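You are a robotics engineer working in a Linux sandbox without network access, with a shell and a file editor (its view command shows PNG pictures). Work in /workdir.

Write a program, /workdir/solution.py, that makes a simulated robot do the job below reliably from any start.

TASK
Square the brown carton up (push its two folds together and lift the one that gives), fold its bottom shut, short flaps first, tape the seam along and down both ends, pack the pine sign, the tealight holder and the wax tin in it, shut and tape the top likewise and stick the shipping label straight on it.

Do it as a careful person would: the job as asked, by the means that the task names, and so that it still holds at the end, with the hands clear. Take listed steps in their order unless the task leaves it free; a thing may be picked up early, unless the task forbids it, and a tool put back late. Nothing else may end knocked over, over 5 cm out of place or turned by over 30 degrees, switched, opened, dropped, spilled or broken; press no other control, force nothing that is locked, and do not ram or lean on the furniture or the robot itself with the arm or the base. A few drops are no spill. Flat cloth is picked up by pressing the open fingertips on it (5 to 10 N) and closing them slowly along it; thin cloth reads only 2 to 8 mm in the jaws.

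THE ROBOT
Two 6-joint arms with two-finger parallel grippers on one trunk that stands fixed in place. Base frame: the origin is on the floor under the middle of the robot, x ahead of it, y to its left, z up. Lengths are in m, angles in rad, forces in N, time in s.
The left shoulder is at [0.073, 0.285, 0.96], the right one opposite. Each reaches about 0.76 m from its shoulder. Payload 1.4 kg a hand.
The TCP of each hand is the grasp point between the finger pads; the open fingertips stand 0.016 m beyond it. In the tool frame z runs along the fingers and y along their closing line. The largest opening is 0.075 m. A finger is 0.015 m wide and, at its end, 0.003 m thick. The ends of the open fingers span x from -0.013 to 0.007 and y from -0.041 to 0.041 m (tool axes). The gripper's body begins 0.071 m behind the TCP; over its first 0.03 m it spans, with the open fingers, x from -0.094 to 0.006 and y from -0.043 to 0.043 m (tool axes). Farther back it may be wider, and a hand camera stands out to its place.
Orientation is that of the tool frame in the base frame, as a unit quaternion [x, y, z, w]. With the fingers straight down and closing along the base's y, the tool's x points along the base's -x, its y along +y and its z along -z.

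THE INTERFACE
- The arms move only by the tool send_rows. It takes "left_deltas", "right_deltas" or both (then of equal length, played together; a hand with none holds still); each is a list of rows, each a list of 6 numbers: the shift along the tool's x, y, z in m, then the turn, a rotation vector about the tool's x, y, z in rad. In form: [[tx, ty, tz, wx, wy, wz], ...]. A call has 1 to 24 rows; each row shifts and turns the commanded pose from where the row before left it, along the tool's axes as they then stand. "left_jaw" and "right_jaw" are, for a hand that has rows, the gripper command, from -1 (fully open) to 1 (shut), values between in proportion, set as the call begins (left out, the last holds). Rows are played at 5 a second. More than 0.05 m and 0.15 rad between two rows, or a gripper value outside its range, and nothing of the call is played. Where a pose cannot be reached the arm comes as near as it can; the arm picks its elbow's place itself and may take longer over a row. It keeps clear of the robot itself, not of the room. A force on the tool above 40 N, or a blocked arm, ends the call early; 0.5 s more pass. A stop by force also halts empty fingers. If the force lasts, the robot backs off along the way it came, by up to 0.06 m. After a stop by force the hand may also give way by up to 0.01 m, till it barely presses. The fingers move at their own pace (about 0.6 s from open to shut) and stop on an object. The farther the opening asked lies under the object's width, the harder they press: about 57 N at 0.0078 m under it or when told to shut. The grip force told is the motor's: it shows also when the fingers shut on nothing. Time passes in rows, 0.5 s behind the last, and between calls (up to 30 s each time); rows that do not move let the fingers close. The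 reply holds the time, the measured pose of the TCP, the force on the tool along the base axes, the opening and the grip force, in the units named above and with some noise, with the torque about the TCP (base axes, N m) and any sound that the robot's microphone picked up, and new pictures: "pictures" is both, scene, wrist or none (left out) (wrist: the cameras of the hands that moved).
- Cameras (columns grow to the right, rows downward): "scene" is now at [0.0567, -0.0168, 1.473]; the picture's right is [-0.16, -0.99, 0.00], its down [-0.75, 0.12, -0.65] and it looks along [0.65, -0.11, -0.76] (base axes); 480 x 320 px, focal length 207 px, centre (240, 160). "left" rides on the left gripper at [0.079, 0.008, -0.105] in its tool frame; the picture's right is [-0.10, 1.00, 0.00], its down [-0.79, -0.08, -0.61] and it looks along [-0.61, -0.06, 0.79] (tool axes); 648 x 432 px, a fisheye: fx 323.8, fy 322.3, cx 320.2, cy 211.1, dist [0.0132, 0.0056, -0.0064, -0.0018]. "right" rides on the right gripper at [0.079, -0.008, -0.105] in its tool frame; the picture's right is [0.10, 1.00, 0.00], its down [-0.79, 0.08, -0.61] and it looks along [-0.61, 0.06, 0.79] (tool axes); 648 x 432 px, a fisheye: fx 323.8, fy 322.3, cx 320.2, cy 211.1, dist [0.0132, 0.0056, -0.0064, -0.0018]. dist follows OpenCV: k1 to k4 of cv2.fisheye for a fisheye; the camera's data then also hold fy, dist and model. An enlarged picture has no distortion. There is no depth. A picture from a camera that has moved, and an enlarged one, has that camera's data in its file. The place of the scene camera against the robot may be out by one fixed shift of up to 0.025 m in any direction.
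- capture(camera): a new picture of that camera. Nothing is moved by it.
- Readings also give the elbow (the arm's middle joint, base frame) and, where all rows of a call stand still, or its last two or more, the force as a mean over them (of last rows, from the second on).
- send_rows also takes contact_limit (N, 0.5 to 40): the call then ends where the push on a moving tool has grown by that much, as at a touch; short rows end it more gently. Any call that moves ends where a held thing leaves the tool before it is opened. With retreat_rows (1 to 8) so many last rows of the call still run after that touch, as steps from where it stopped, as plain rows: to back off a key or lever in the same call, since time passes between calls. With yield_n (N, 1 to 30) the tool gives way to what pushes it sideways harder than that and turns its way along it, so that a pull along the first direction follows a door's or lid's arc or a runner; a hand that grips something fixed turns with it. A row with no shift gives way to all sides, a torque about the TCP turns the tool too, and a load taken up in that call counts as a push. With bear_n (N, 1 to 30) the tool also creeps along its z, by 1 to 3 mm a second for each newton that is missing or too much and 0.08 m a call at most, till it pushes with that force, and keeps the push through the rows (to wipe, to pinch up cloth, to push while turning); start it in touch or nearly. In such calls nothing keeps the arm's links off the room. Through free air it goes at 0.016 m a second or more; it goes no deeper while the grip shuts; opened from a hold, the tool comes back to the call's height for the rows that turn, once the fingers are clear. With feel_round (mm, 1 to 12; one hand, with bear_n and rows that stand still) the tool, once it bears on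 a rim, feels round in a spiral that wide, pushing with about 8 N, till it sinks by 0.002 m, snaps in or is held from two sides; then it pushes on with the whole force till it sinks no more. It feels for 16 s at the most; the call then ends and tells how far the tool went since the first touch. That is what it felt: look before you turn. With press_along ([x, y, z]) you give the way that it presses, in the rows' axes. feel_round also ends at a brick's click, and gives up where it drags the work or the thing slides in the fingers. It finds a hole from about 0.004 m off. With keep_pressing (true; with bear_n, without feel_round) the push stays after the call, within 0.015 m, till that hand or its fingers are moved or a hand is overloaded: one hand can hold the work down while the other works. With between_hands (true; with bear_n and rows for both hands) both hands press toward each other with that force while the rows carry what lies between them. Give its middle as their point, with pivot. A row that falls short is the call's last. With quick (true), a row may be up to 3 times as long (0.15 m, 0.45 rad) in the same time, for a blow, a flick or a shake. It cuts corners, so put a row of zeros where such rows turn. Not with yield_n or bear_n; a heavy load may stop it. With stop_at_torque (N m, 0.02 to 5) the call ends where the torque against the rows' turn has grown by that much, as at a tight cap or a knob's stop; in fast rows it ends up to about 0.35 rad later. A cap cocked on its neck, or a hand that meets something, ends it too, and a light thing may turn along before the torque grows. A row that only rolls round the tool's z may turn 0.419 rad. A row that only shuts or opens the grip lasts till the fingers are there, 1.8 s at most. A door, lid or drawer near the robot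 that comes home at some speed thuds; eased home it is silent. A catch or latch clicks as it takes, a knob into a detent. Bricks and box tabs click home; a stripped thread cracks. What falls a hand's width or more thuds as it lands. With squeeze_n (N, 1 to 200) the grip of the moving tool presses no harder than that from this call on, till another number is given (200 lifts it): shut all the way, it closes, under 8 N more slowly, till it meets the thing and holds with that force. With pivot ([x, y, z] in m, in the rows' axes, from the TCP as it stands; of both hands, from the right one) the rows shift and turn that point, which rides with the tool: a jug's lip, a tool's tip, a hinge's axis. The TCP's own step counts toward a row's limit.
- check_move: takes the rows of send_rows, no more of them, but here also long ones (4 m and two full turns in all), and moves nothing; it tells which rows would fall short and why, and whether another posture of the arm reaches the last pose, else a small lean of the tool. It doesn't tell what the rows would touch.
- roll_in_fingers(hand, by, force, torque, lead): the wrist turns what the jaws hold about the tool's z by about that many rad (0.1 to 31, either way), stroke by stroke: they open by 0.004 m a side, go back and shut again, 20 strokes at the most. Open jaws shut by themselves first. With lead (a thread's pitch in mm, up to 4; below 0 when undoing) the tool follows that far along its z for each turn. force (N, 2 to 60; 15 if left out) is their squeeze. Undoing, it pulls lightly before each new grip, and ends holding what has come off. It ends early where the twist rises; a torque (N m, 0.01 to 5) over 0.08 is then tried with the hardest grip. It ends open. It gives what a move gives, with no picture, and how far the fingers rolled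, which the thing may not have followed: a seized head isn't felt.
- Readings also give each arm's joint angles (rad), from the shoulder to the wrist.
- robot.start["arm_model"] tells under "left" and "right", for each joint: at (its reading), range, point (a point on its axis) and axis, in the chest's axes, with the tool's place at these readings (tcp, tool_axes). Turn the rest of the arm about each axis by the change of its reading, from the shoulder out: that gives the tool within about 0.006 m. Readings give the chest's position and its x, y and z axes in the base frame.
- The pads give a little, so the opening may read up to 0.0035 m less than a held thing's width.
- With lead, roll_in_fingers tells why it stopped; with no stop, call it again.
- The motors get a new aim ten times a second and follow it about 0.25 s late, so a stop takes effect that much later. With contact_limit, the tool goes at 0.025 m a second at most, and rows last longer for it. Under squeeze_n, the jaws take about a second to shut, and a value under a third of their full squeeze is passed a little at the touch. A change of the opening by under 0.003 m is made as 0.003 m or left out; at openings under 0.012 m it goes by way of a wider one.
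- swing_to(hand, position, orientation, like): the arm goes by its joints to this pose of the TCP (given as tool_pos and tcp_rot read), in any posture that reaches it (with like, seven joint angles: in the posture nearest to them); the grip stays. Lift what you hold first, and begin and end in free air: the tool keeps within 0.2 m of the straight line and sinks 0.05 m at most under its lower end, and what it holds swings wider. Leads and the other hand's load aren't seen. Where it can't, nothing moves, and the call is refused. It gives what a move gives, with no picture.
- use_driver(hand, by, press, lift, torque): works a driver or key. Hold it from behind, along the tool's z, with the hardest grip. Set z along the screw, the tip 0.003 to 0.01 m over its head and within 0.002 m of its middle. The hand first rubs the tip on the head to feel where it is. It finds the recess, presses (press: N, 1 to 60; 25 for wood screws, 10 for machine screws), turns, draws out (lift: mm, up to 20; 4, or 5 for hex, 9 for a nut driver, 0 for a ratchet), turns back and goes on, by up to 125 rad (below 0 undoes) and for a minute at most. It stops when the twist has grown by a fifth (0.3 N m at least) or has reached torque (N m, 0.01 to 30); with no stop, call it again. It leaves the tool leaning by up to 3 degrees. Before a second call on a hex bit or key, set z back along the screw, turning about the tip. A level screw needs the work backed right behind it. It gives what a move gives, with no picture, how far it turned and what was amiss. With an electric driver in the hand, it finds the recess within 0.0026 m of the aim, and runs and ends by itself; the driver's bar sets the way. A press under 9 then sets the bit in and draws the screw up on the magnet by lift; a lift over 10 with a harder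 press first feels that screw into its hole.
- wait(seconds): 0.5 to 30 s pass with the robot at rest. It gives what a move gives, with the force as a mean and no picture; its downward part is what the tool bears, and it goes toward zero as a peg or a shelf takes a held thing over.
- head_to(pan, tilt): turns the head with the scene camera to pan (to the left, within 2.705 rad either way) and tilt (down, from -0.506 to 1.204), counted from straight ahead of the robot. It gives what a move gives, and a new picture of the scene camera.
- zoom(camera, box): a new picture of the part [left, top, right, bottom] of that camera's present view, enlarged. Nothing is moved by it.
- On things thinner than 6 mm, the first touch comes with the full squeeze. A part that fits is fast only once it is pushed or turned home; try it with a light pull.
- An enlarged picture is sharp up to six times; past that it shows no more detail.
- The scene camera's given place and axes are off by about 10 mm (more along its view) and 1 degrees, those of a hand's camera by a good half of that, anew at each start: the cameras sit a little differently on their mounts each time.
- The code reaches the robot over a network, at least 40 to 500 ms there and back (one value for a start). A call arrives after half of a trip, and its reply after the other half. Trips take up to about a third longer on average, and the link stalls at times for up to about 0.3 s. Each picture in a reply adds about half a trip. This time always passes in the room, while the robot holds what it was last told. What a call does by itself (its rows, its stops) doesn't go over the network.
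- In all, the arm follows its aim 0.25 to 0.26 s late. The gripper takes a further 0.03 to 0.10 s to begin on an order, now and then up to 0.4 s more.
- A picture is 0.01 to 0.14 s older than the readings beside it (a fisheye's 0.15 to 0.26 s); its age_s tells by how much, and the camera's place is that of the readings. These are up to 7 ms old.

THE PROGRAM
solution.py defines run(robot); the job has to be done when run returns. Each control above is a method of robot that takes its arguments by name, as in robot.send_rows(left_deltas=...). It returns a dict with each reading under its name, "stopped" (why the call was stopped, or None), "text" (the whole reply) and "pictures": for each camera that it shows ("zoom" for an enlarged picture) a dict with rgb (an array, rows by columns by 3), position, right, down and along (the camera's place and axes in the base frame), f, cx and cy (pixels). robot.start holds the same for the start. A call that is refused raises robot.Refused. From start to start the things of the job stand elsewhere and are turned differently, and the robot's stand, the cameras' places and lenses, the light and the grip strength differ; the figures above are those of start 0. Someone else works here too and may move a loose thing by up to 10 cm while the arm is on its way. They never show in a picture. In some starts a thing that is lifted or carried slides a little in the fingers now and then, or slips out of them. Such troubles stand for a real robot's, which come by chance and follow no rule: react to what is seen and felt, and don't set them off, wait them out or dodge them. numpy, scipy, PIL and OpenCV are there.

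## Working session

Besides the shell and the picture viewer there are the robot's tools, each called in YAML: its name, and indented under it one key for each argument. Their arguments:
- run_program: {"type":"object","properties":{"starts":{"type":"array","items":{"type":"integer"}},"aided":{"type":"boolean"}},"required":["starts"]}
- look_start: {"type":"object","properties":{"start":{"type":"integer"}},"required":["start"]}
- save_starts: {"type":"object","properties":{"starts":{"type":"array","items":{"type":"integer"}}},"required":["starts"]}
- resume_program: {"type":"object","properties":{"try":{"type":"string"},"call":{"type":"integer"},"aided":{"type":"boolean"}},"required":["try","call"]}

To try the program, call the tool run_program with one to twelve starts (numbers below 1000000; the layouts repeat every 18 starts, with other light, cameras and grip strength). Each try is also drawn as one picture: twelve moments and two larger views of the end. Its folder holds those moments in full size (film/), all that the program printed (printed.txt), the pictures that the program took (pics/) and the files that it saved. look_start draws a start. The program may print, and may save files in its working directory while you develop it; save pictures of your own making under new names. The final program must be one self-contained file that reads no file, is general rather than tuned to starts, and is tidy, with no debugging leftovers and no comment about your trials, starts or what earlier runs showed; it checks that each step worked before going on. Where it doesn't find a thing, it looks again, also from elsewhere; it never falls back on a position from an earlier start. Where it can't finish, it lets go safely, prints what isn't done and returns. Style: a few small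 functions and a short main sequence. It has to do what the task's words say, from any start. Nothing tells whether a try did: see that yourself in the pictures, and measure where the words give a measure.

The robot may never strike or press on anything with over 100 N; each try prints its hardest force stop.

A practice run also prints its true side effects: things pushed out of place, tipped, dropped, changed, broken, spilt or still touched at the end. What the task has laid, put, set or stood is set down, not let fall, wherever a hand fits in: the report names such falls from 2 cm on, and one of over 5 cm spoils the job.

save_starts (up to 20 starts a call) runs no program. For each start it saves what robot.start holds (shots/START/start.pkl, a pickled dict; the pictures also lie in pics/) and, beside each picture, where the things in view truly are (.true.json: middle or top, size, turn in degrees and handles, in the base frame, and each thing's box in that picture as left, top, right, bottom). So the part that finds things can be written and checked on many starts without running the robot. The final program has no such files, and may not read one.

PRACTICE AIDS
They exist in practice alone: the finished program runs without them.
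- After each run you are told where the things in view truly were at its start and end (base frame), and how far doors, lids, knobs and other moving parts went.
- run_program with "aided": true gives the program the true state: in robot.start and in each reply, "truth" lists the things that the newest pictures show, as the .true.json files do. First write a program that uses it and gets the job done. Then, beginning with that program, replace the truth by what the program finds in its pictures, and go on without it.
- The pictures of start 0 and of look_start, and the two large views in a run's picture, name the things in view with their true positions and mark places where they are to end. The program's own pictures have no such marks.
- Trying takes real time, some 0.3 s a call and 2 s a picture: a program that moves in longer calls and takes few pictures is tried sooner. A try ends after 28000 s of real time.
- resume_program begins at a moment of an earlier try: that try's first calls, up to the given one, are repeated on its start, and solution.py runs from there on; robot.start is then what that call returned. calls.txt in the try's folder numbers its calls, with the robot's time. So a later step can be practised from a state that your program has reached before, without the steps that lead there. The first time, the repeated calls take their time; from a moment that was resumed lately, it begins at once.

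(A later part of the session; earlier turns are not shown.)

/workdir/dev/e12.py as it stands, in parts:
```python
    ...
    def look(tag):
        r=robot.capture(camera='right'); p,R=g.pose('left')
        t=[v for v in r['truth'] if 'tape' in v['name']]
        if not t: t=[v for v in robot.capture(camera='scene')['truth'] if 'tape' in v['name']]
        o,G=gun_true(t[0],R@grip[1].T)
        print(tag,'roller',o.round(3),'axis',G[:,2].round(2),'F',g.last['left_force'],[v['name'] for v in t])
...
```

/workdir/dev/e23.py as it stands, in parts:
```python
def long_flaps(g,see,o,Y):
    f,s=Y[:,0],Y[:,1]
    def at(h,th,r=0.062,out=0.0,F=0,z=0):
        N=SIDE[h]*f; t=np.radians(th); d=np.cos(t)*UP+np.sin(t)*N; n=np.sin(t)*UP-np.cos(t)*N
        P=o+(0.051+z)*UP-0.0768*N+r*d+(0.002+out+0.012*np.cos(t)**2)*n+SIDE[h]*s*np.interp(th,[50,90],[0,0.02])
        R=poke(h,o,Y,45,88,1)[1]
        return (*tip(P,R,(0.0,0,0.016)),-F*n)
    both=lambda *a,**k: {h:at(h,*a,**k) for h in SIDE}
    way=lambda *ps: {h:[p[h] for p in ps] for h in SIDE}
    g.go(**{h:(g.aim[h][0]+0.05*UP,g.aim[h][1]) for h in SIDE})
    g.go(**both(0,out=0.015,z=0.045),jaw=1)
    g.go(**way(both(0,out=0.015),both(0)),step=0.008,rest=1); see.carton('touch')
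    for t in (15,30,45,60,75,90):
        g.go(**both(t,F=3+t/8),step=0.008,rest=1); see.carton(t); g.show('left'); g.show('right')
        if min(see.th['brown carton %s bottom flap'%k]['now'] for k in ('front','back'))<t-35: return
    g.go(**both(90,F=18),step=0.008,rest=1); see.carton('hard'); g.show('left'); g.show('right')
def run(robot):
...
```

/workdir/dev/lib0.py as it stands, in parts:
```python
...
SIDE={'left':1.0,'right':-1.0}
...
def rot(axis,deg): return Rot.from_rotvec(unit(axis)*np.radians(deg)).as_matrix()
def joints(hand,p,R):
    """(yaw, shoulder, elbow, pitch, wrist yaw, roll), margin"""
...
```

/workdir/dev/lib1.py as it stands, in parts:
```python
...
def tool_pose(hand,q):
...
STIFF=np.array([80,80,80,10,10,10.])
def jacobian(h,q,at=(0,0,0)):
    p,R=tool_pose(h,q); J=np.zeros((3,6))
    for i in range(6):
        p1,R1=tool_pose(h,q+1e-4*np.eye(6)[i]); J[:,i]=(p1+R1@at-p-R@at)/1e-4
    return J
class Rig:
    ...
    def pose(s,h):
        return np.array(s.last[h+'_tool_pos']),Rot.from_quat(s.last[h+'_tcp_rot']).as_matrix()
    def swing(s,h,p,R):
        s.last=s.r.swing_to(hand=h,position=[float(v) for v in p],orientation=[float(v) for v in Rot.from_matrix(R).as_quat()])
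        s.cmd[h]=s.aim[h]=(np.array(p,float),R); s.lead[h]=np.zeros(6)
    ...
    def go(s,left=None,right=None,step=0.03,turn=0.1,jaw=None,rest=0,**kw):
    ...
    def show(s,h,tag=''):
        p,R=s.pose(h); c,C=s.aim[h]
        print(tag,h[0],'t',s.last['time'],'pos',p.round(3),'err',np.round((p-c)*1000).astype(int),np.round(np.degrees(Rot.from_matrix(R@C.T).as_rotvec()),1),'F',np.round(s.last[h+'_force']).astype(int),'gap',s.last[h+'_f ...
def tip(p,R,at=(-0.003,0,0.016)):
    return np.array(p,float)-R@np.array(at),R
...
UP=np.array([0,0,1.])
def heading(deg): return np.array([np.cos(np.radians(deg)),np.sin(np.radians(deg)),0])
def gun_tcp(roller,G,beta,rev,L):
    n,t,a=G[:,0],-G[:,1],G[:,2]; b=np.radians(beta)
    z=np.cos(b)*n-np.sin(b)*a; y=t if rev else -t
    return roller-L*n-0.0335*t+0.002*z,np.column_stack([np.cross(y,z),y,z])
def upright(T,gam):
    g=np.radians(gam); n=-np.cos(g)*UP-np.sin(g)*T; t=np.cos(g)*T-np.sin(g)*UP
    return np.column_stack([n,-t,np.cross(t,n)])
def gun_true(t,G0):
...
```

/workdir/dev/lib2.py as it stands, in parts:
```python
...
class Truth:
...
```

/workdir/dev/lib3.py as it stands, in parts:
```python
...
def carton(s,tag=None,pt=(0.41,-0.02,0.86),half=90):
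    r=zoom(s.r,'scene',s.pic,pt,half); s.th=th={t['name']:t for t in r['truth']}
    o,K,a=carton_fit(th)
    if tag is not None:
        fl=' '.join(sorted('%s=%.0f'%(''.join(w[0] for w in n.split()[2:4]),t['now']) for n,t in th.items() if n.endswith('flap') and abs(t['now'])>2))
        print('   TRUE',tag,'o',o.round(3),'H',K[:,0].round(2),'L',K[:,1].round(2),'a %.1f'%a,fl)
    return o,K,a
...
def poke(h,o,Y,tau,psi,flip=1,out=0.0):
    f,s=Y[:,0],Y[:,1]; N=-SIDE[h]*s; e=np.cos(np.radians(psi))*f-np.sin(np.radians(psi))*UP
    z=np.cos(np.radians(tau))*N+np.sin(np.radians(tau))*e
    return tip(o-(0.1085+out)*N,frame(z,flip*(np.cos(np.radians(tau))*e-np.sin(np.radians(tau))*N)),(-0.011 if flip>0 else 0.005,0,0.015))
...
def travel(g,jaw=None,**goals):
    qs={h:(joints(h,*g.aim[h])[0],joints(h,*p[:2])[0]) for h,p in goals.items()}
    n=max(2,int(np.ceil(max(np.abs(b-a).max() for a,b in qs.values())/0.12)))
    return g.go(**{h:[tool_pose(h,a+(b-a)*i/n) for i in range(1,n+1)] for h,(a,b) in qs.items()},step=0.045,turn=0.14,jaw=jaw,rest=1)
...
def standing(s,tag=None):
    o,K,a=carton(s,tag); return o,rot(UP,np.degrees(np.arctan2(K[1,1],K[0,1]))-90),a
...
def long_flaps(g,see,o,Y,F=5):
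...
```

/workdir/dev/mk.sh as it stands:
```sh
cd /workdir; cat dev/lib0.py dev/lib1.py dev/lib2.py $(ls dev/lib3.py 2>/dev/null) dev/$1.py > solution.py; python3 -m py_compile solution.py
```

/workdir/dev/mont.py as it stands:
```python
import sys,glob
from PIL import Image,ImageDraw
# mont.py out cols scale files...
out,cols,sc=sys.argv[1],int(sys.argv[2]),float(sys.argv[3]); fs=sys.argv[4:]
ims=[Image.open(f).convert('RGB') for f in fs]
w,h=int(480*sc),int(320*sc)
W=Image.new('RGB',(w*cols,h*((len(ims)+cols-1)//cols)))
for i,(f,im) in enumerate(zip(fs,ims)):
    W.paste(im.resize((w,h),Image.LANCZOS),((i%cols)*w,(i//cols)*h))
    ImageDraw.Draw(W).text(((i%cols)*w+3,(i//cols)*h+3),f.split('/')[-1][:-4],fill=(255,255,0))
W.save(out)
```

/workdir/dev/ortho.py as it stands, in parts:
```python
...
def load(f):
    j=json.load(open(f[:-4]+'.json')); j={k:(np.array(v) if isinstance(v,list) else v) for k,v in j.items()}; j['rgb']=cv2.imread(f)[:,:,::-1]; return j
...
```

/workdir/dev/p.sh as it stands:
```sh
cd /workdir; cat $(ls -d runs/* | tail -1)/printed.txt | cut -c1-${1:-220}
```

```bash
cd /workdir; cat dev/e10.py; echo ------; cat dev/e12.py; echo -----; cat dev/s1.py; cat runs/019_start1/printed.txt | cut -c1-170; ls runs/01[5-9]*/pics runs/02[0-2]*/pics | tr '\n' ' ' | cut -c1-2500
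```

```text
UP=np.array([0,0,1.])
def heading(deg): return np.array([np.cos(np.radians(deg)),np.sin(np.radians(deg)),0])
def gun_tcp(roller,G,beta,rev,L):
    n,t,a=G[:,0],-G[:,1],G[:,2]; b=np.radians(beta)
    z=np.cos(b)*n-np.sin(b)*a; y=t if rev else -t
    return roller-L*n-0.0335*t+0.002*z,np.column_stack([np.cross(y,z),y,z])
def upright(T,gam):
    g=np.radians(gam); n=-np.cos(g)*UP-np.sin(g)*T; t=np.cos(g)*T-np.sin(g)*UP
    return np.column_stack([n,-t,np.cross(t,n)])
def run(robot):
    g=Rig(robot)
    pic=robot.head_to(pan=0.2,tilt=1.0)['pictures']['scene']
    def look(pt=[0.42,0.2,0.82],half=80):
        r=zoom(robot,'scene',pic,pt,half)
        th={t['name']:t for t in r['truth']}
        print('  ',{k:{a:b for a,b in v.items() if a in('centre','yaw','tilt','foot_top_z','size')} for k,v in th.items() if 'tape' in k})
        return th
    def gun():
        t=look()['red tape gun']; G=rot(UP,t['yaw']); return np.array(t['centre'])+G@[0.1415,-0.0505,0],G
    g.swing('left',[0.33,0.36,0.97],DOWN)
    o,G=gun()
    nat=lambda o,G,h=0: gun_tcp(o+h*UP,G,75,False,0.215)
    rev=lambda o,G,h=0: gun_tcp(o+h*UP,G,75,True,0.195)
    g.go(left=[nat(o,G,0.08),nat(o,G)],jaw=-0.5,rest=2); g.show('left')
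    g.go(left=nat(o,G),jaw=1,rest=5); g.show('left'); look()
    g.go(left=nat(o,G,0.035),step=0.01,rest=3); g.show('left'); look()
    roll=o+G@[-0.1105,0.058,0]; G2=rot(UP,-78); o2=roll+[-0.095,0.0,0]-G2@[-0.1105,0.058,0]
    G1=rot(UP,-20); o1=roll+[-0.08,-0.02,0]-G1@[-0.1105,0.058,0]
    g.go(left=[nat(o1,G1,0.035),nat(o2,G2,0.035)],step=0.02,rest=2); g.show('left'); look()
    g.go(left=nat(o2,G2,-0.003),step=0.006,rest=2); g.show('left')
    g.go(left=nat(o2,G2),jaw=-0.5,rest=4); g.go(left=nat(o2,G2,0.1)); o,G=gun()
    g.swing('left',*rev(o,G,0.1))
    g.go(left=rev(o,G),step=0.015,rest=2); g.show('left')
    g.go(left=rev(o,G),jaw=1,rest=5); g.show('left'); look()
    g.go(left=rev(o,G,0.15),step=0.02,rest=3); g.show('left'); look()
    T=heading(75)
    U=lambda p,gam=10: gun_tcp(np.array(p),upright(T,gam),75,True,0.195)
    print(joints('left',*g.aim['left']),joints('left',*U([0.42,-0.1,0.85])))
    g.swing('left',*U([0.42,-0.05,0.85])); g.go(left=U([0.42,-0.05,0.85]),rest=3); g.show('left'); look([0.4,0,0.9],110)
------
def run(robot):
    g=Rig(robot)
    p,R=gun_tcp(np.zeros(3),np.eye(3),75,True,0.195); grip=[np.array([-0.198,0.043,0.0025]),Rot.from_matrix([[0.9749,0.0444,0.2182],[0.0467,-0.9989,-0.0056],[0.2177,0.0156,-0.9759]]).as_matrix()]
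    U=lambda p,T,gam=10: (np.array(p)+upright(T,gam)@grip[0],upright(T,gam)@grip[1])
    g.at['left']=R.T@(-p); g.load['left']=(4.5,R.T@(np.array([-0.125,0.045,0])-p))
    see=Truth(robot)
    T=heading(80)
    g.swing('left',*U([0.43,0.0,0.83],T))
    RR=rot(UP,90)@rot([0,1,0],-35)@DOWN
    g.swing('right',*tip([0.43,-0.19,0.82],RR))
    g.go(right=tip([0.43,-0.18,0.77],RR)); g.go(right=[tip([0.43,-0.18,0.747],RR),(*tip([0.43,-0.18,0.752],RR),-10*UP)],rest=2,step=0.005); g.show('right')
    def look(tag):
        r=robot.capture(camera='right'); p,R=g.pose('left')
        t=[v for v in r['truth'] if 'tape' in v['name']]
        if not t: t=[v for v in robot.capture(camera='scene')['truth'] if 'tape' in v['name']]
        o,G=gun_true(t[0],R@grip[1].T)
        print(tag,'roller',o.round(3),'axis',G[:,2].round(2),'F',g.last['left_force'],[v['name'] for v in t])
    for P,hd,n in (([0.425,0.075,0.762],3,0.05),([0.55,-0.10,0.765],90,0.07)):
        P=np.array(P); T=heading(hd); print(joints('left',*U(P,T))[1])
        g.go(left=U(P+0.03*UP,T),rest=1)
        g.go(left=[U(P-0.004*UP,T),(*U(P,T),-8*UP)],step=0.005,rest=4); look('down')
        g.go(left=(*U(P+n*T,T),-8*UP),step=0.006,rest=2); look(hd)
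        g.go(left=[U(P+n*T,T),U(P+n*T+0.04*UP,T)],step=0.008,rest=2); look('up')
        see.look(None,[0.46,0.0,0.76],50)
    g.go(left=U([0.45,0.15,0.85],T),rest=2)
    see.look(None,[0.46,0.0,0.76],50)
-----
exec(open('/workdir/dev/lib0.py').read()); exec(open('/workdir/dev/lib1.py').read())
Zv=np.array([0,0,1.])
def gun_tcp(roller,T,gam,beta,rev=False,L=0.195):
    g,b=np.radians(gam),np.radians(beta)
    n=-np.cos(g)*Zv-np.sin(g)*T; t=np.cos(g)*T-np.sin(g)*Zv; a=np.cross(t,n)
    z=np.cos(b)*n-np.sin(b)*a; y=t if rev else -t
    return roller-L*n-0.033*t,np.column_stack([np.cross(y,z),y,z])
def clear(h,p,R):
    q,m=joints(h,p,R); w=p-0.1662*R[:,2]-0.044*R[:,0]
    for P,r in((w,0.05),(w+0.05*R[:,0],0.04),(p+R@[0.085,0,-0.11],0.02),(p+R@[-0.044,0,-0.09],0.05)):
        d=np.hypot(max(P[0]-0.15,0),max(0.86-P[2],P[2]-0.893,0))-r
        m=min(m,d*10)
    m=min(m,(np.hypot(w[0]-0.06,w[1]-0.3*SIDE[h])-0.13)*10)
    return m
def path(c,T,H,g0,g1,g2):
    return [(c-0.12*T+Zv*(H-0.05),g0),(c-0.12*T+Zv*(H+0.015),g0),(c+Zv*(H+0.012),(g0+g1)/2),(c+0.108*T+Zv*(H+0.012),g1),(c+0.135*T+Zv*(H-0.05),g2)]
if __name__=='__main__':
  for hand,rev in(('left',False),('left',True),('right',False),('right',True)):
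   for gs in((0,0,0),(10,10,10),(10,50,65)):
    print(hand,'rev' if rev else 'nat',gs)
    for beta in (45,60,75,90):
        s=''
        for H in (0.845,0.92):
            for cx in (0.32,0.38,0.44):
                c=np.array([cx,-0.02,0]); res=[]
                for psi in range(0,360,5):
                    T=np.array([np.cos(np.radians(psi)),np.sin(np.radians(psi)),0])
                    res.append((min(clear(hand,*gun_tcp(p,T,g,beta,rev)) for p,g in path(c,T,H,*gs)),psi))
                ok=[r[1] for r in res if r[0]>0.05]
                s+=' | %5.2f@%3d %s'%(*max(res),('%3d-%3d'%(min(ok),max(ok)) if ok else '   -   '))
        print('  b',beta,s)
   {'red tape gun': {'centre': [0.434, 0.267, 0.784], 'size': [0.307, 0.125, 0.058], 'yaw': 0.0, 'tilt': 0, 'foot_top_z': [0.755, 0.813]}}
 l t 5.3 pos [0.358 0.249 0.781] err [-3 -1 -1] [-0.2  0.3 -0. ] F [0 1 3] gap 0.056
 l t 7.3 pos [0.359 0.248 0.781] err [-2 -2 -1] [-0.2  0.1 -0. ] F [2 2 5] gap 0.0218
   {'red tape gun': {'centre': [0.434, 0.268, 0.784], 'size': [0.307, 0.125, 0.058], 'yaw': -1.0, 'tilt': 0, 'foot_top_z': [0.755, 0.813]}}
 l t 9.3 pos [0.34  0.252 0.803] err [-21   2 -14] [0.7 5.2 0.1] F [  0   0 -10] gap 0.0218
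   {'red tape gun': {'centre': [0.414, 0.271, 0.798], 'size': [0.307, 0.125, 0.058], 'yaw': 0.0, 'tilt': 5, 'foot_top_z': [0.754, 0.842]}}
 l t 13.5 pos [0.315 0.376 0.813] err [-9  4 -4] [2.1 2.2 0.1] F [-7 -4 -4] gap 0.0218
   {'red tape gun': {'centre': [0.349, 0.301, 0.816], 'size': [0.307, 0.125, 0.058], 'yaw': -78.0, 'tilt': 2, 'foot_top_z': [0.783, 0.848]}}
 l t 16.0 pos [0.318 0.376 0.781] err [-7  5  2] [ 1.7  1.5 -0.1] F [-1 -1  7] gap 0.0218
   {'red tape gun': {'centre': [0.348, 0.3, 0.784], 'size': [0.307, 0.125, 0.058], 'yaw': -79.0, 'tilt': 0, 'foot_top_z': [0.755, 0.813]}}
 l t 23.1 pos [0.32  0.347 0.782] err [-1 -2  0] [-0.2 -0.1 -0.5] F [ 0 -2  4] gap 0.0558
 l t 25.2 pos [0.321 0.347 0.782] err [ 0 -1  0] [-0.2 -0.3 -0.5] F [0 1 5] gap 0.0218
   {'red tape gun': {'centre': [0.349, 0.3, 0.784], 'size': [0.307, 0.125, 0.058], 'yaw': -79.0, 'tilt': 0, 'foot_top_z': [0.755, 0.813]}}
 l t 28.1 pos [0.317 0.352 0.922] err [ -4   3 -10] [ 1.6  2.  -0.7] F [ 0 -1 -8] gap 0.0218
   {'red tape gun': {'centre': [0.345, 0.306, 0.918], 'size': [0.307, 0.125, 0.058], 'yaw': -80.0, 'tilt': 3, 'foot_top_z': [0.881, 0.955]}}
(array([ 0.4966,  0.0819,  2.0026,  1.1373, -0.2495, -1.2561]), np.float64(0.3986969134279874)) (array([-1.0017,  0.2921,  1.7478, -0.139 ,  0.6663, -0.3893]), np.float64
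 l t 31.2 pos [ 0.412 -0.049  1.003] err [-10   1 -44] [ 6.4  5.7 -2. ] F [ 4 -7 -3] gap 0.0218
   {'red tape gun': {'centre': [0.401, -0.062, 0.945], 'size': [0.307, 0.125, 0.058], 'yaw': 178.0, 'tilt': 80, 'foot_top_z': [0.786, 1.104]}}
runs/015_start10/pics: 000_left.json 000_left.png 000_right.json 000_right.png 000_scene.json 000_scene.png 001_scene.json 001_scene.png 004_zoom.json 004_zoom.png 012_zoom.json 012_zoom.png 013_zoom.json 013_zoom.png 015_zoom.json 015_zoom.png 016_zoom.json 016_zoom.png 019_zoom.json 019_zoom.png 026_zoom.json 026_zoom.png 033_zoom.json 033_zoom.png 034_zoom.json 034_zoom.png 037_zoom.json 037_zoom.png 038_zoom.json 038_zoom.png 040_zoom.json 040_zoom.png 041_zoom.json 041_zoom.png 048_zoom.json 048_zoom.png 056_zoom.json 056_zoom.png 057_zoom.json 057_zoom.png 060_zoom.json 060_zoom.png 061_zoom.json 061_zoom.png 063_zoom.json 063_zoom.png 070_zoom.json 070_zoom.png 078_zoom.json 078_zoom.png 079_zoom.json 079_zoom.png 081_zoom.json 081_zoom.png 082_zoom.json 082_zoom.png 085_zoom.json 085_zoom.png 086_zoom.json 086_zoom.png  runs/016_start1/pics: 000_left.json 000_left.png 000_right.json 000_right.png 000_scene.json 000_scene.png 001_scene.json 001_scene.png 003_zoom.json 003_zoom.png 012_zoom.json 012_zoom.png 016_zoom.json 016_zoom.png 018_zoom.json 018_zoom.png 020_zoom.json 020_zoom.png 023_zoom.json 023_zoom.png 025_zoom.json 025_zoom.png 027_zoom.json 027_zoom.png 030_zoom.json 030_zoom.png 032_zoom.json 032_zoom.png 034_zoom.json 034_zoom.png 037_zoom.json 037_zoom.png 039_zoom.json 039_zoom.png 041_zoom.json 041_zoom.png 044_zoom.json 044_zoom.png 046_zoom.json 046_zoom.png 048_zoom.json 048_zoom.png 051_zoom.json 051_zoom.png  runs/017_start1/pics: 000_left.json 000_left.png 000_right.json 000_right.png 000_scene.json 000_scene.png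 002_left.json 002_left.png 003_zoom.json 003_zoom.png 004_zoom.json 004_zoom.png  runs/018_start4/pics: 000_left.json 000_left.png 000_right.json 000_right.png 000_scene.json 000_scene.png 001_scene.json 001_scene.png 003_right.json 003_right.png 005_right.json 005_right.png 008_left.json 008_left.png 010_left.json 010_left.png  runs/019_start1/pics: 000_left.json 000_left.png 000_right.json 000_right.png 000_scene.json 000_scene.png 001_scene.json 001_scene.png 003_zoom.json 003_zoom.png 007_zoom.json 007_zoom.png 009_zoom.json 009_zoom.png 012_zoom.json 012_zoom.png 017_zoom.json 017_zoom.png 022_zoom.json 022_zoom.png 024_zoom.json 024_zoom.png 028_zoom.json 028_zoom.png  runs/020_start1/pics: 035_right.json 035_right.png 037_right.json 037_right.png 040_right.json 040_right.png 042_right.json 042_right.png 045_right.json 045_right.png 047_right.json 047_right.png 049_right.json 049_right.png 052_right.json 052_ri
```

View /workdir/runs/049_start1/film.png

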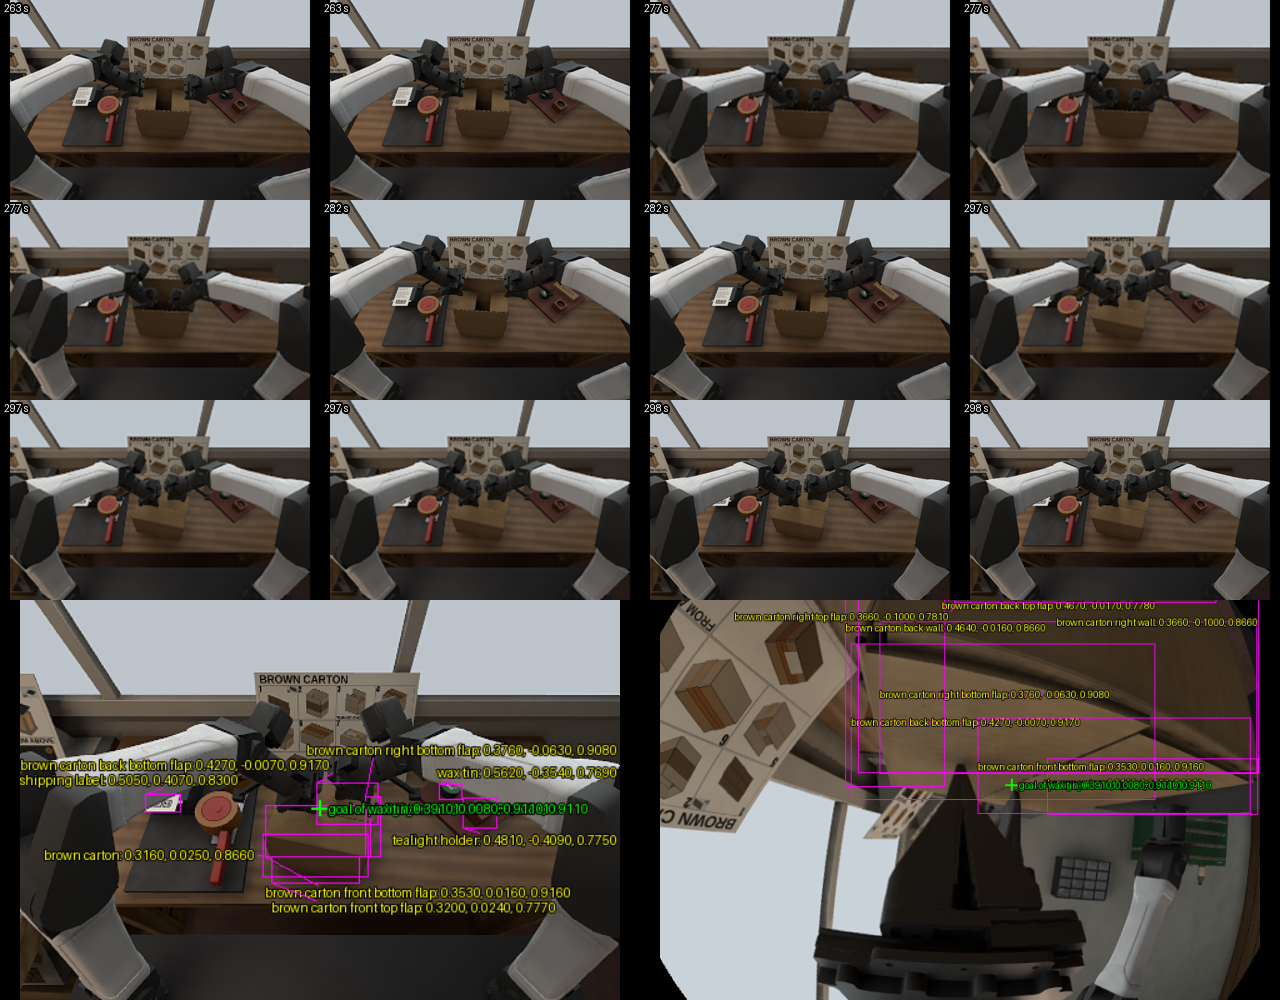

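```bash
cd /workdir; python3 dev/mont.py pics/a.png 2 1.0 runs/018_start4/pics/008_left.png runs/018_start4/pics/010_left.png runs/020_start1/pics/035_right.png runs/020_start1/pics/047_right.png; ls runs/02[0-4]*/pics | tr '\n' ' ' | sed 's/[0-9]*_[a-z]*.json//g' | cut -c1-1200
```

```text
runs/020_start1/pics:  035_right.png  037_right.png  040_right.png  042_right.png  045_right.png  047_right.png  049_right.png  052_right.png  054_right.png  056_right.png  059_right.png  062_right.png  runs/021_start1/pics:  034_right.png  036_right.png  039_right.png  041_right.png  043_right.png  046_right.png  048_right.png  050_right.png  053_right.png  055_right.png  057_right.png  060_right.png  062_right.png  063_scene.png  064_zoom.png  runs/022_start1/pics:  034_right.png  036_right.png  039_right.png  041_right.png  043_right.png  046_right.png  048_right.png  050_right.png  051_scene.png  052_zoom.png  runs/023_start1/pics:  038_right.png  042_right.png  047_right.png  051_right.png  056_right.png  060_right.png  066_right.png  069_right.png  073_right.png  074_scene.png  075_zoom.png  runs/024_start1/pics:  000_left.png  000_right.png  000_scene.png  001_scene.png  003_zoom.png  010_zoom.png  013_zoom.png  017_zoom.png  018_zoom.png  022_zoom.png  024_zoom.png  026_zoom.png  029_zoom.png  031_zoom.png  033_zoom.png  036_zoom.png  038_zoom.png  041_zoom.png  043_zoom.png  046_zoom.png  048_zoom.png  051_zoom.png  053_zoom.png 
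```

View /workdir/pics/a.png

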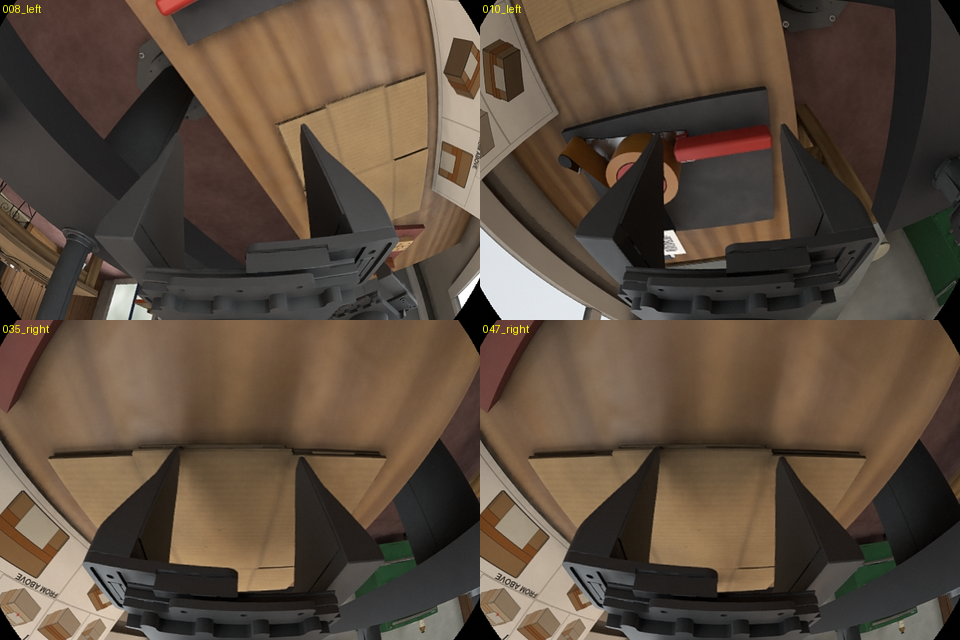

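```bash
cd /workdir; python3 dev/mont.py pics/a.png 2 1.3 runs/017_start1/pics/003_zoom.png runs/017_start1/pics/004_zoom.png runs/019_start1/pics/028_zoom.png runs/023_start1/pics/075_zoom.png; ls runs/00[1-9]*/pics/*zoom.png | head -30
```

```text
runs/003_start1/pics/004_zoom.png
runs/003_start1/pics/005_zoom.png
runs/003_start1/pics/006_zoom.png
runs/003_start1/pics/007_zoom.png
runs/003_start1/pics/008_zoom.png
runs/003_start1/pics/009_zoom.png
runs/003_start1/pics/010_zoom.png
runs/003_start1/pics/011_zoom.png
runs/003_start1/pics/012_zoom.png
runs/004_start1/pics/030_zoom.png
runs/004_start1/pics/031_zoom.png
runs/004_start1/pics/033_zoom.png
runs/004_start1/pics/034_zoom.png
runs/004_start1/pics/037_zoom.png
runs/004_start1/pics/038_zoom.png
runs/004_start1/pics/040_zoom.png
runs/004_start1/pics/041_zoom.png
runs/004_start1/pics/044_zoom.png
runs/004_start1/pics/045_zoom.png
runs/004_start1/pics/047_zoom.png
runs/004_start1/pics/048_zoom.png
runs/005_start1/pics/004_zoom.png
runs/005_start1/pics/006_zoom.png
runs/005_start1/pics/008_zoom.png
runs/005_start1/pics/010_zoom.png
runs/006_start1/pics/007_zoom.png
runs/006_start1/pics/009_zoom.png
runs/006_start1/pics/011_zoom.png
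runs/006_start1/pics/014_zoom.png
runs/006_start1/pics/016_zoom.png
```

View /workdir/pics/a.png

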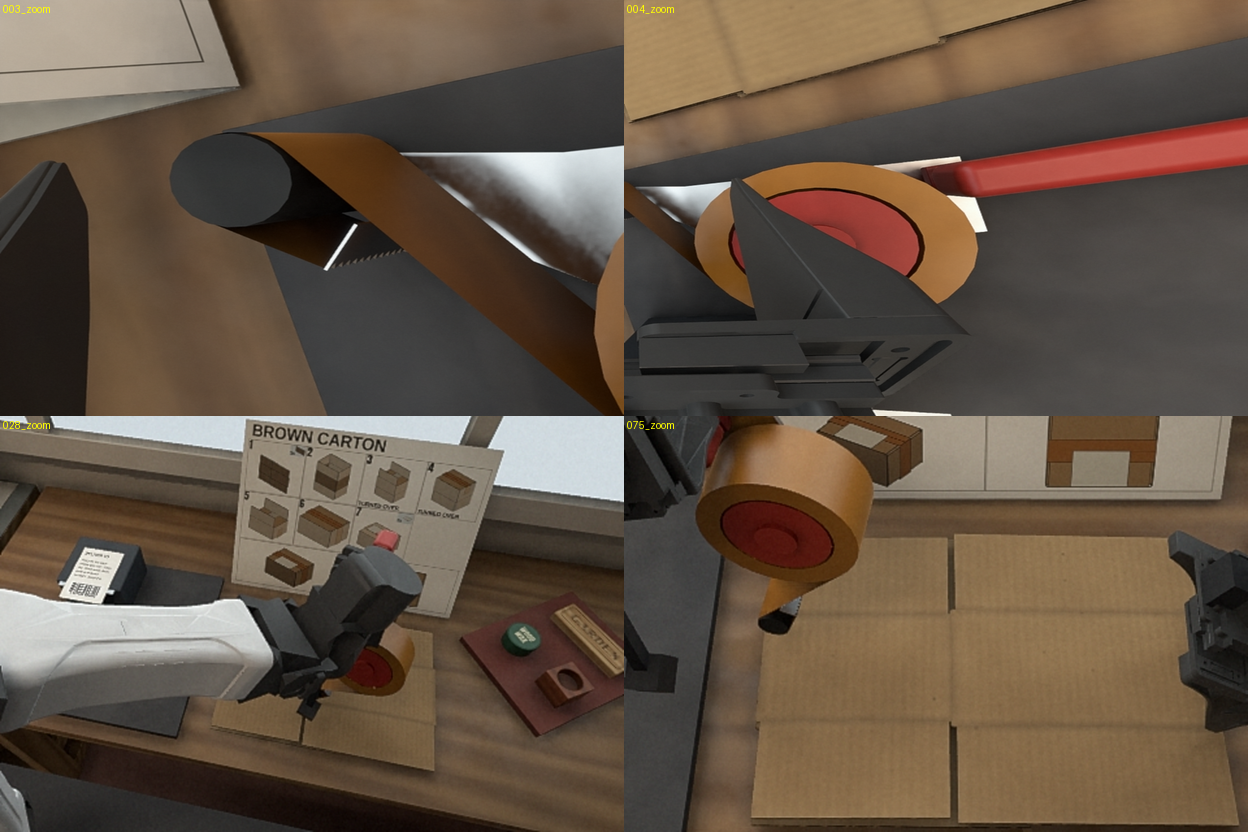

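```bash
cd /workdir; tail -3 runs/049_start1/calls.txt; cat > dev/e24.py <<'EOF'
def hold_pose(o,Y,h,ds,df,F,z=0.0,tau=45):
    R=poke(h,o,Y,tau,90,1)[1]
    return (*tip(o+(0.053+z)*UP+ds*Y[:,1]+df*Y[:,0],R,(0.003,0,0.016)),-F*UP)
def fetch(g,see):
    def gun():
        t=see.look(None,[0.42,0.25,0.82],70)['red tape gun']; G=rot(UP,t['yaw']); return np.array(t['centre'])+G@[0.1415,-0.0505,0],G
    o,G=gun()
    nat=lambda o,G,h=0: gun_tcp(o+h*UP,G,75,False,0.215)
    rev=lambda o,G,h=0: gun_tcp(o+h*UP,G,75,True,0.195)
    g.travel(left=nat(o,G,0.15),jaw=-0.5)
    g.go(left=[nat(o,G,0.05),nat(o,G)],step=0.02,rest=2)
    g.go(left=nat(o,G),jaw=1,rest=5); g.show('left')
    g.go(left=nat(o,G,0.04),step=0.01)
    roll=o+G@[-0.1105,0.058,0]; G2=rot(UP,-78); o2=roll+[-0.1,0.04,0]-G2@[-0.1105,0.058,0]
    G1=rot(UP,-20); o1=roll+[-0.08,0.0,0]-G1@[-0.1105,0.058,0]
    g.go(left=[nat(o1,G1,0.04),nat(o2,G2,0.04)],step=0.02,rest=2)
    g.go(left=nat(o2,G2,-0.003),step=0.006,rest=2)
    g.go(left=nat(o2,G2),jaw=-0.5,rest=4); g.go(left=nat(o2,G2,0.13))
    g.travel(left=rev(o2,G2,0.13)); o,G=gun()
    g.go(left=rev(o,G),step=0.015,rest=2)
    g.go(left=rev(o,G),jaw=1,rest=5); g.show('left')
    p,R=gun_tcp(np.zeros(3),np.eye(3),75,True,0.195)
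    g.at['left']=R.T@(-p); g.load['left']=(4.5,R.T@(np.array([-0.125,0.045,0])-p))
    g.go(left=rev(o,G,0.2),step=0.02,rest=1)
    U=gun_tcp(np.array([0.40,0.2,0.97]),upright(heading(78),10),75,True,0.195)
    print(joints('left',*U))
    g.travel(left=U); g.go(left=U,rest=3); g.show('left')
    t=see.look(None,[0.4,0.15,0.98],110)['red tape gun']; p,R=g.pose('left'); o,G=gun_true(t,upright(heading(78),10))
    print('grip',(G.T@(p-o)).round(4).tolist(),(G.T@R).round(4).tolist())
def run(robot):
    g=Rig(robot); see=Truth(robot)
    o,Y,a=see.standing('start')
    for h in SIDE:
        p,R=g.pose(h); q=joints(h,p,R)[0]; g.push[h]=-18*UP; g.cmd[h]=tool_pose(h,q+jacobian(h,q,g.at[h]).T@g.push[h]/STIFF)
    L=lambda F,z=0,ds=0.025: hold_pose(o,Y,'left',ds,-0.018,F,z)
    g.go(left=L(14),right=hold_pose(o,Y,'right',-0.03,0.012,14),step=0.008,rest=1); see.carton('a'); g.show('left'); g.show('right')
    g.go(right=hold_pose(o,Y,'right',-0.06,0.0,16),jaw=-0.07,step=0.008,rest=2); see.carton('open'); g.show('right')
    g.go(right=hold_pose(o,Y,'right',-0.075,0.0,22),step=0.008,rest=1)
    g.go(left=[L(0),L(0,0.06,0.06)],step=0.015,rest=1); see.carton('left off'); g.show('right')
    for F in (18,14,10,6,20):
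        g.go(right=hold_pose(o,Y,'right',-0.075,0.0,F),rest=3); see.carton(F); g.show('right')
    g.go(left=L(0,0.1,0.2))
    fetch(g,see); see.carton('end')
EOF
sh dev/mk.sh e24
```

```text
206 297.2 s zoom
207 298.4 s send_rows
208 298.4 s zoom
```

```bash
cd /workdir; python3 - <<'EOF'
s=open('dev/e24.py').read()
a=s.index('def run(robot):')
head=s[:a]
lf='''def long_flaps(g,see,o,Y):
    f,s=Y[:,0],Y[:,1]
    def at(h,th,r=0.062,out=0.0,F=0,z=0):
        N=SIDE[h]*f; t=np.radians(th); d=np.cos(t)*UP+np.sin(t)*N; n=np.sin(t)*UP-np.cos(t)*N
        P=o+(0.051+z)*UP-0.0768*N+r*d+(0.002+out+0.012*np.cos(t)**2)*n+SIDE[h]*s*np.interp(th,[20,60],[-0.012,0.025])
        R=poke(h,o,Y,42,90,1)[1]
        return (*tip(P,R,(0.0,0,0.016)),-F*n)
    both=lambda *a,**k: {h:at(h,*a,**k) for h in SIDE}
    way=lambda *ps: {h:[p[h] for p in ps] for h in SIDE}
    g.go(**{h:(g.aim[h][0]+0.05*UP,g.aim[h][1]) for h in SIDE})
    g.go(**both(0,out=0.015,z=0.045),jaw=1)
    g.go(**way(both(0,out=0.015),both(0)),step=0.008,rest=1); see.carton('touch')
    for t,F in ((15,5),(30,7),(45,7),(60,7),(75,7),(90,9)):
        g.go(**both(t,F=F),step=0.008,rest=1); see.carton(t); g.show('left'); g.show('right')
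        if min(see.th['brown carton %s bottom flap'%k]['now'] for k in ('front','back'))<t-35: raise SystemExit
'''
open('dev/lib3.py','a').write(lf+head)
open('dev/e24.py','w').write('''def run(robot):
    g=Rig(robot); see=Truth(robot)
    for h in SIDE: g.swing(h,*g.pose(h))
    o,Y,a=see.standing('start')
    long_flaps(g,see,o,Y)
    o,Y,a=see.standing()
    L=lambda F,z=0,ds=0.025: hold_pose(o,Y,'left',ds,-0.018,F,z)
    g.go(left=L(10),right=hold_pose(o,Y,'right',-0.04,0.012,10),step=0.008,rest=1); see.carton('a'); g.show('right')
    g.go(right=hold_pose(o,Y,'right',-0.06,0.0,12),jaw=-0.07,step=0.008,rest=2); see.carton('open'); g.show('right')
    g.go(right=hold_pose(o,Y,'right',-0.075,0.0,18),step=0.008,rest=1)
    g.go(left=[L(0),L(0,0.06,0.06)],step=0.015,rest=1); see.carton('left off'); g.show('right')
    for F in (12,8,4,16):
        g.go(right=hold_pose(o,Y,'right',-0.075,0.0,F),rest=3); see.carton(F); g.show('right')
    if min(see.th['brown carton %s bottom flap'%k]['now'] for k in ('front','back'))<80: return
    g.go(left=L(0,0.1,0.2))
    fetch(g,see); see.carton('end')
''')
EOF
sh dev/mk.sh e24
```

```text
(no output)
```

resume_program:
  try: "048_start1"
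  call: 186
  aided: true

```text
start 1: the program ran to its end; ended at 294 s after 16 calls; force stops 0; side effects: order carton back bottom is still touched; order carton front bottom is still touched; picture: runs/050_start1/film.png
truly, at the start (base frame, m): pine sign middle [0.591, -0.479, 0.764], turned -143.0 degrees; brown carton inside top [0.385, 0.045, 0.818], turned -90.0 degrees; tealight holder middle [0.481, -0.409, 0.775], turned -149.0 degrees; wax tin middle [0.562, -0.354, 0.769], turned -145.0 degrees; shipping label middle [0.505, 0.407, 0.83], turned -90.0 degrees; brown carton left bottom flap middle [0.345, 0.075, 0.748], turned to 0.0 degrees (shut 90.0, open 0.0); brown carton front bottom flap middle [0.341, 0.045, 0.742], turned to 0.0 degrees (shut 90.0, open 0.0); brown carton left wall middle [0.43, 0.075, 0.748], turned to 2.0 degrees (shut 90.0, open 0.0); red tape gun middle [0.434, 0.267, 0.784], turned 0.0 degrees; brown carton left top flap middle [0.515, 0.075, 0.748], turned to 0.0 degrees (shut 90.0, open 0.0); brown carton back bottom flap middle [0.341, -0.105, 0.751], turned to 0.0 degrees (shut 90.0, open 0.0); brown carton front top flap middle [0.519, 0.045, 0.742], turned to 0.0 degrees (shut 90.0, open 0.0); brown carton back wall middle [0.43, -0.105, 0.751], turned to 178.0 degrees (shut 90.0, open 0.0); brown carton right bottom flap middle [0.345, -0.135, 0.744], turned to -0.0 degrees (shut 90.0, open 0.0); black work board middle [0.44, 0.335, 0.747], turned -90.0 degrees; brown carton right wall middle [0.43, -0.135, 0.744], turned to 2.0 degrees (shut 90.0, open 0.0)
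truly, at the end (base frame, m): brown carton middle [0.297, 0.051, 0.866], turned -119.0 degrees; pine sign middle [0.591, -0.479, 0.764], turned -143.0 degrees; brown carton inside top [0.364, 0.014, 0.911], turned -119.0 degrees; tealight holder middle [0.481, -0.409, 0.775], turned -149.0 degrees; wax tin middle [0.562, -0.354, 0.769], turned -145.0 degrees; shipping label middle [0.505, 0.407, 0.83], turned -90.0 degrees; brown carton back bottom flap middle [0.422, -0.026, 0.955], turned to 10.9 degrees (shut 90.0, open 0.0); brown carton front bottom flap middle [0.33, 0.033, 0.926], turned to 76.1 degrees (shut 90.0, open 0.0); brown carton left bottom flap middle [0.395, 0.071, 0.91], turned to 94.2 degrees (shut 90.0, open 0.0); brown carton back wall middle [0.428, -0.03, 0.866], turned to 92.6 degrees (shut 90.0, open 0.0); brown carton right bottom flap middle [0.33, -0.05, 0.908], turned to 97.2 degrees (shut 90.0, open 0.0); brown carton left wall middle [0.415, 0.104, 0.866], turned to 87.4 degrees (shut 90.0, open 0.0); brown carton right wall middle [0.31, -0.082, 0.866], turned to 87.4 degrees (shut 90.0, open 0.0); brown carton back top flap middle [0.429, -0.03, 0.778], turned to -1.9 degrees (shut 90.0, open 0.0); brown carton left top flap middle [0.415, 0.103, 0.781], turned to 1.2 degrees (shut 90.0, open 0.0); brown carton front top flap middle [0.299, 0.05, 0.778], turned to 3.2 degrees (shut 90.0, open 0.0)
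truly, parts that move: brown carton left bottom flap turns from 90 (shut) to 0 (open) degrees: 0 at the start, 0 to 101.4 on the way, 94.2 at the end; brown carton front bottom flap turns from 90 (shut) to 0 (open) degrees: 0 at the start, 0 to 76.1 on the way, 76.1 at the end; brown carton left wall turns from 90 (shut) to 0 (open) degrees: 2 at the start, 2 to 91 on the way, 87.4 at the end; brown carton left top flap turns from 90 (shut) to 0 (open) degrees: 0 at the start, 0 to 1.2 on the way, 1.2 at the end; brown carton back bottom flap turns from 90 (shut) to 0 (open) degrees: 0 at the start, 0 to 18 on the way, 10.9 at the end; brown carton front top flap turns from 90 (shut) to 0 (open) degrees: 0 at the start, 0 to 3.2 on the way, 3.2 at the end; brown carton back wall turns from 90 (shut) to 0 (open) degrees: 178 at the start, 89 to 178 on the way, 92.6 at the end; brown carton right bottom flap turns from 90 (shut) to 0 (open) degrees: -0 at the start, -0 to 101.9 on the way, 97.2 at the end
   TRUE start o [0.402 0.001 0.866] H [-0. -0. -1.] L [ 0.07  1.   -0.  ] a 87.5 lb=101 rb=102
   TRUE touch o [0.401 0.001 0.866] H [-0. -0. -1.] L [ 0.07  1.   -0.  ] a 87.3 lb=100 rb=100
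   TRUE 15 o [0.398 0.001 0.866] H [ 0.  0. -1.] L [0.19 0.98 0.  ] a 90.9 bb=12 fb=12 lb=94 rb=97
 l t 289.9 pos [0.332 0.01  0.988] err [ 3  5 -3] [ 1.1 -0.5  1. ] F [-12   4  -2] gap 0.0
 r t 289.9 pos [ 0.472 -0.008  0.977] err [ -4  -4 -14] [-1.2  2.7  0.1] F [17  1  4] gap 0.0
   TRUE 30 o [ 0.397 -0.001  0.866] H [-0. -0. -1.] L [ 0.2   0.98 -0.  ] a 87.5 bb=17 fb=20 lb=94 rb=97
 l t 291.3 pos [0.34  0.013 0.985] err [-8 -1 -2] [ 0.   1.8 -0.3] F [-16   2  -1] gap 0.0
 r t 291.3 pos [ 0.462 -0.016  0.975] err [  5  -4 -12] [-1.2 -0.  -0.6] F [17  3  5] gap 0.0
   TRUE 45 o [0.386 0.001 0.866] H [-0.  0. -1.] L [0.34 0.94 0.  ] a 87.4 bb=18 fb=46 lb=94 rb=97
 l t 292.7 pos [0.353 0.026 0.973] err [-12  -1  -4] [-0.1  3.1 -0.7] F [-13   0   2] gap 0.0
 r t 292.7 pos [ 0.448 -0.023  0.973] err [ 9  1 -4] [-0.3 -2.5 -0.2] F [14  4  6] gap 0.0
   TRUE 60 o [0.363 0.011 0.866] H [ 0.  0. -1.] L [0.49 0.87 0.  ] a 87.5 bb=11 fb=76 ft=3 lb=94 rb=97
 l t 294.2 pos [0.37  0.045 0.953] err [ -9   5 -10] [1.5 3.3 0.3] F [-8  1  3] gap 0.0
 r t 294.2 pos [ 0.426 -0.042  0.948] err [  1  -5 -15] [-1.5  0.7 -0.5] F [11  2  3] gap 0.0
```

```bash
cd /workdir; sh dev/p.sh 150 | head -30; tail -3 runs/050_start1/calls.txt
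```

```text
   TRUE start o [0.402 0.001 0.866] H [-0. -0. -1.] L [ 0.07  1.   -0.  ] a 87.5 lb=101 rb=102
   TRUE touch o [0.401 0.001 0.866] H [-0. -0. -1.] L [ 0.07  1.   -0.  ] a 87.3 lb=100 rb=100
   TRUE 15 o [0.398 0.001 0.866] H [ 0.  0. -1.] L [0.19 0.98 0.  ] a 90.9 bb=12 fb=12 lb=94 rb=97
 l t 289.9 pos [0.332 0.01  0.988] err [ 3  5 -3] [ 1.1 -0.5  1. ] F [-12   4  -2] gap 0.0
 r t 289.9 pos [ 0.472 -0.008  0.977] err [ -4  -4 -14] [-1.2  2.7  0.1] F [17  1  4] gap 0.0
   TRUE 30 o [ 0.397 -0.001  0.866] H [-0. -0. -1.] L [ 0.2   0.98 -0.  ] a 87.5 bb=17 fb=20 lb=94 rb=97
 l t 291.3 pos [0.34  0.013 0.985] err [-8 -1 -2] [ 0.   1.8 -0.3] F [-16   2  -1] gap 0.0
 r t 291.3 pos [ 0.462 -0.016  0.975] err [  5  -4 -12] [-1.2 -0.  -0.6] F [17  3  5] gap 0.0
   TRUE 45 o [0.386 0.001 0.866] H [-0.  0. -1.] L [0.34 0.94 0.  ] a 87.4 bb=18 fb=46 lb=94 rb=97
 l t 292.7 pos [0.353 0.026 0.973] err [-12  -1  -4] [-0.1  3.1 -0.7] F [-13   0   2] gap 0.0
 r t 292.7 pos [ 0.448 -0.023  0.973] err [ 9  1 -4] [-0.3 -2.5 -0.2] F [14  4  6] gap 0.0
   TRUE 60 o [0.363 0.011 0.866] H [ 0.  0. -1.] L [0.49 0.87 0.  ] a 87.5 bb=11 fb=76 ft=3 lb=94 rb=97
 l t 294.2 pos [0.37  0.045 0.953] err [ -9   5 -10] [1.5 3.3 0.3] F [-8  1  3] gap 0.0
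 r t 294.2 pos [ 0.426 -0.042  0.948] err [  1  -5 -15] [-1.5  0.7 -0.5] F [11  2  3] gap 0.0
200 292.8 s zoom
201 294.2 s send_rows
202 294.2 s zoom
```

```bash
cd /workdir; cat >> dev/lib3.py <<'EOF'
def long_flaps(g,see,o,Y):
    f,s=Y[:,0],Y[:,1]
    def at(h,th,F=0,r=0.062,out=0.0,z=0,ds=0.0,psi=90):
        N=SIDE[h]*f; t=np.radians(th); d=np.cos(t)*UP+np.sin(t)*N; n=np.sin(t)*UP-np.cos(t)*N
        P=o+(0.051+z)*UP-0.0768*N+r*d+(0.002+out+(0.012 if h=='right' else 0.004)*np.cos(t)**2)*n+ds*s
        return (*tip(P,poke(h,o,Y,42,psi,1)[1],(0.0,0,0.016)),-F*n)
    L=lambda F=0,**k: at('left',0,F,r=0.035,psi=50,**k)
    Q=lambda th,F=0,**k: at('right',th,F,ds=np.interp(th,[30,90],[0.015,-0.045]),**k)
    g.go(**{h:(g.aim[h][0]+0.05*UP,g.aim[h][1]) for h in SIDE})
    g.go(left=L(out=0.02,z=0.07),right=Q(0,out=0.015,z=0.045),jaw=1)
    g.go(left=[L(out=0.015),L()],right=[Q(0,out=0.015),Q(0)],step=0.008,rest=1); see.carton('touch')
    for t,F in ((15,5),(30,7),(45,6),(60,5),(75,5),(90,10)):
        g.go(left=L(F*np.cos(np.radians(t))),right=Q(t,F),step=0.008,rest=1); see.carton(t); g.show('left'); g.show('right')
        if see.th['brown carton back bottom flap']['now']<t-35: raise SystemExit
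    g.go(left=[L(out=0.005),at('left',0,psi=60)],right=[Q(90,16),Q(90,16)],step=0.01)
    for t,F in ((15,5),(30,7),(45,6),(60,5),(75,5),(90,10)):
        g.go(left=at('left',t,F,psi=60+t/3,ds=np.interp(t,[30,75],[-0.005,0.015])),step=0.008,rest=1); see.carton(t); g.show('left')
        if see.th['brown carton front bottom flap']['now']<t-35: raise SystemExit
EOF
sh dev/mk.sh e24
```

```text
(no output)
```

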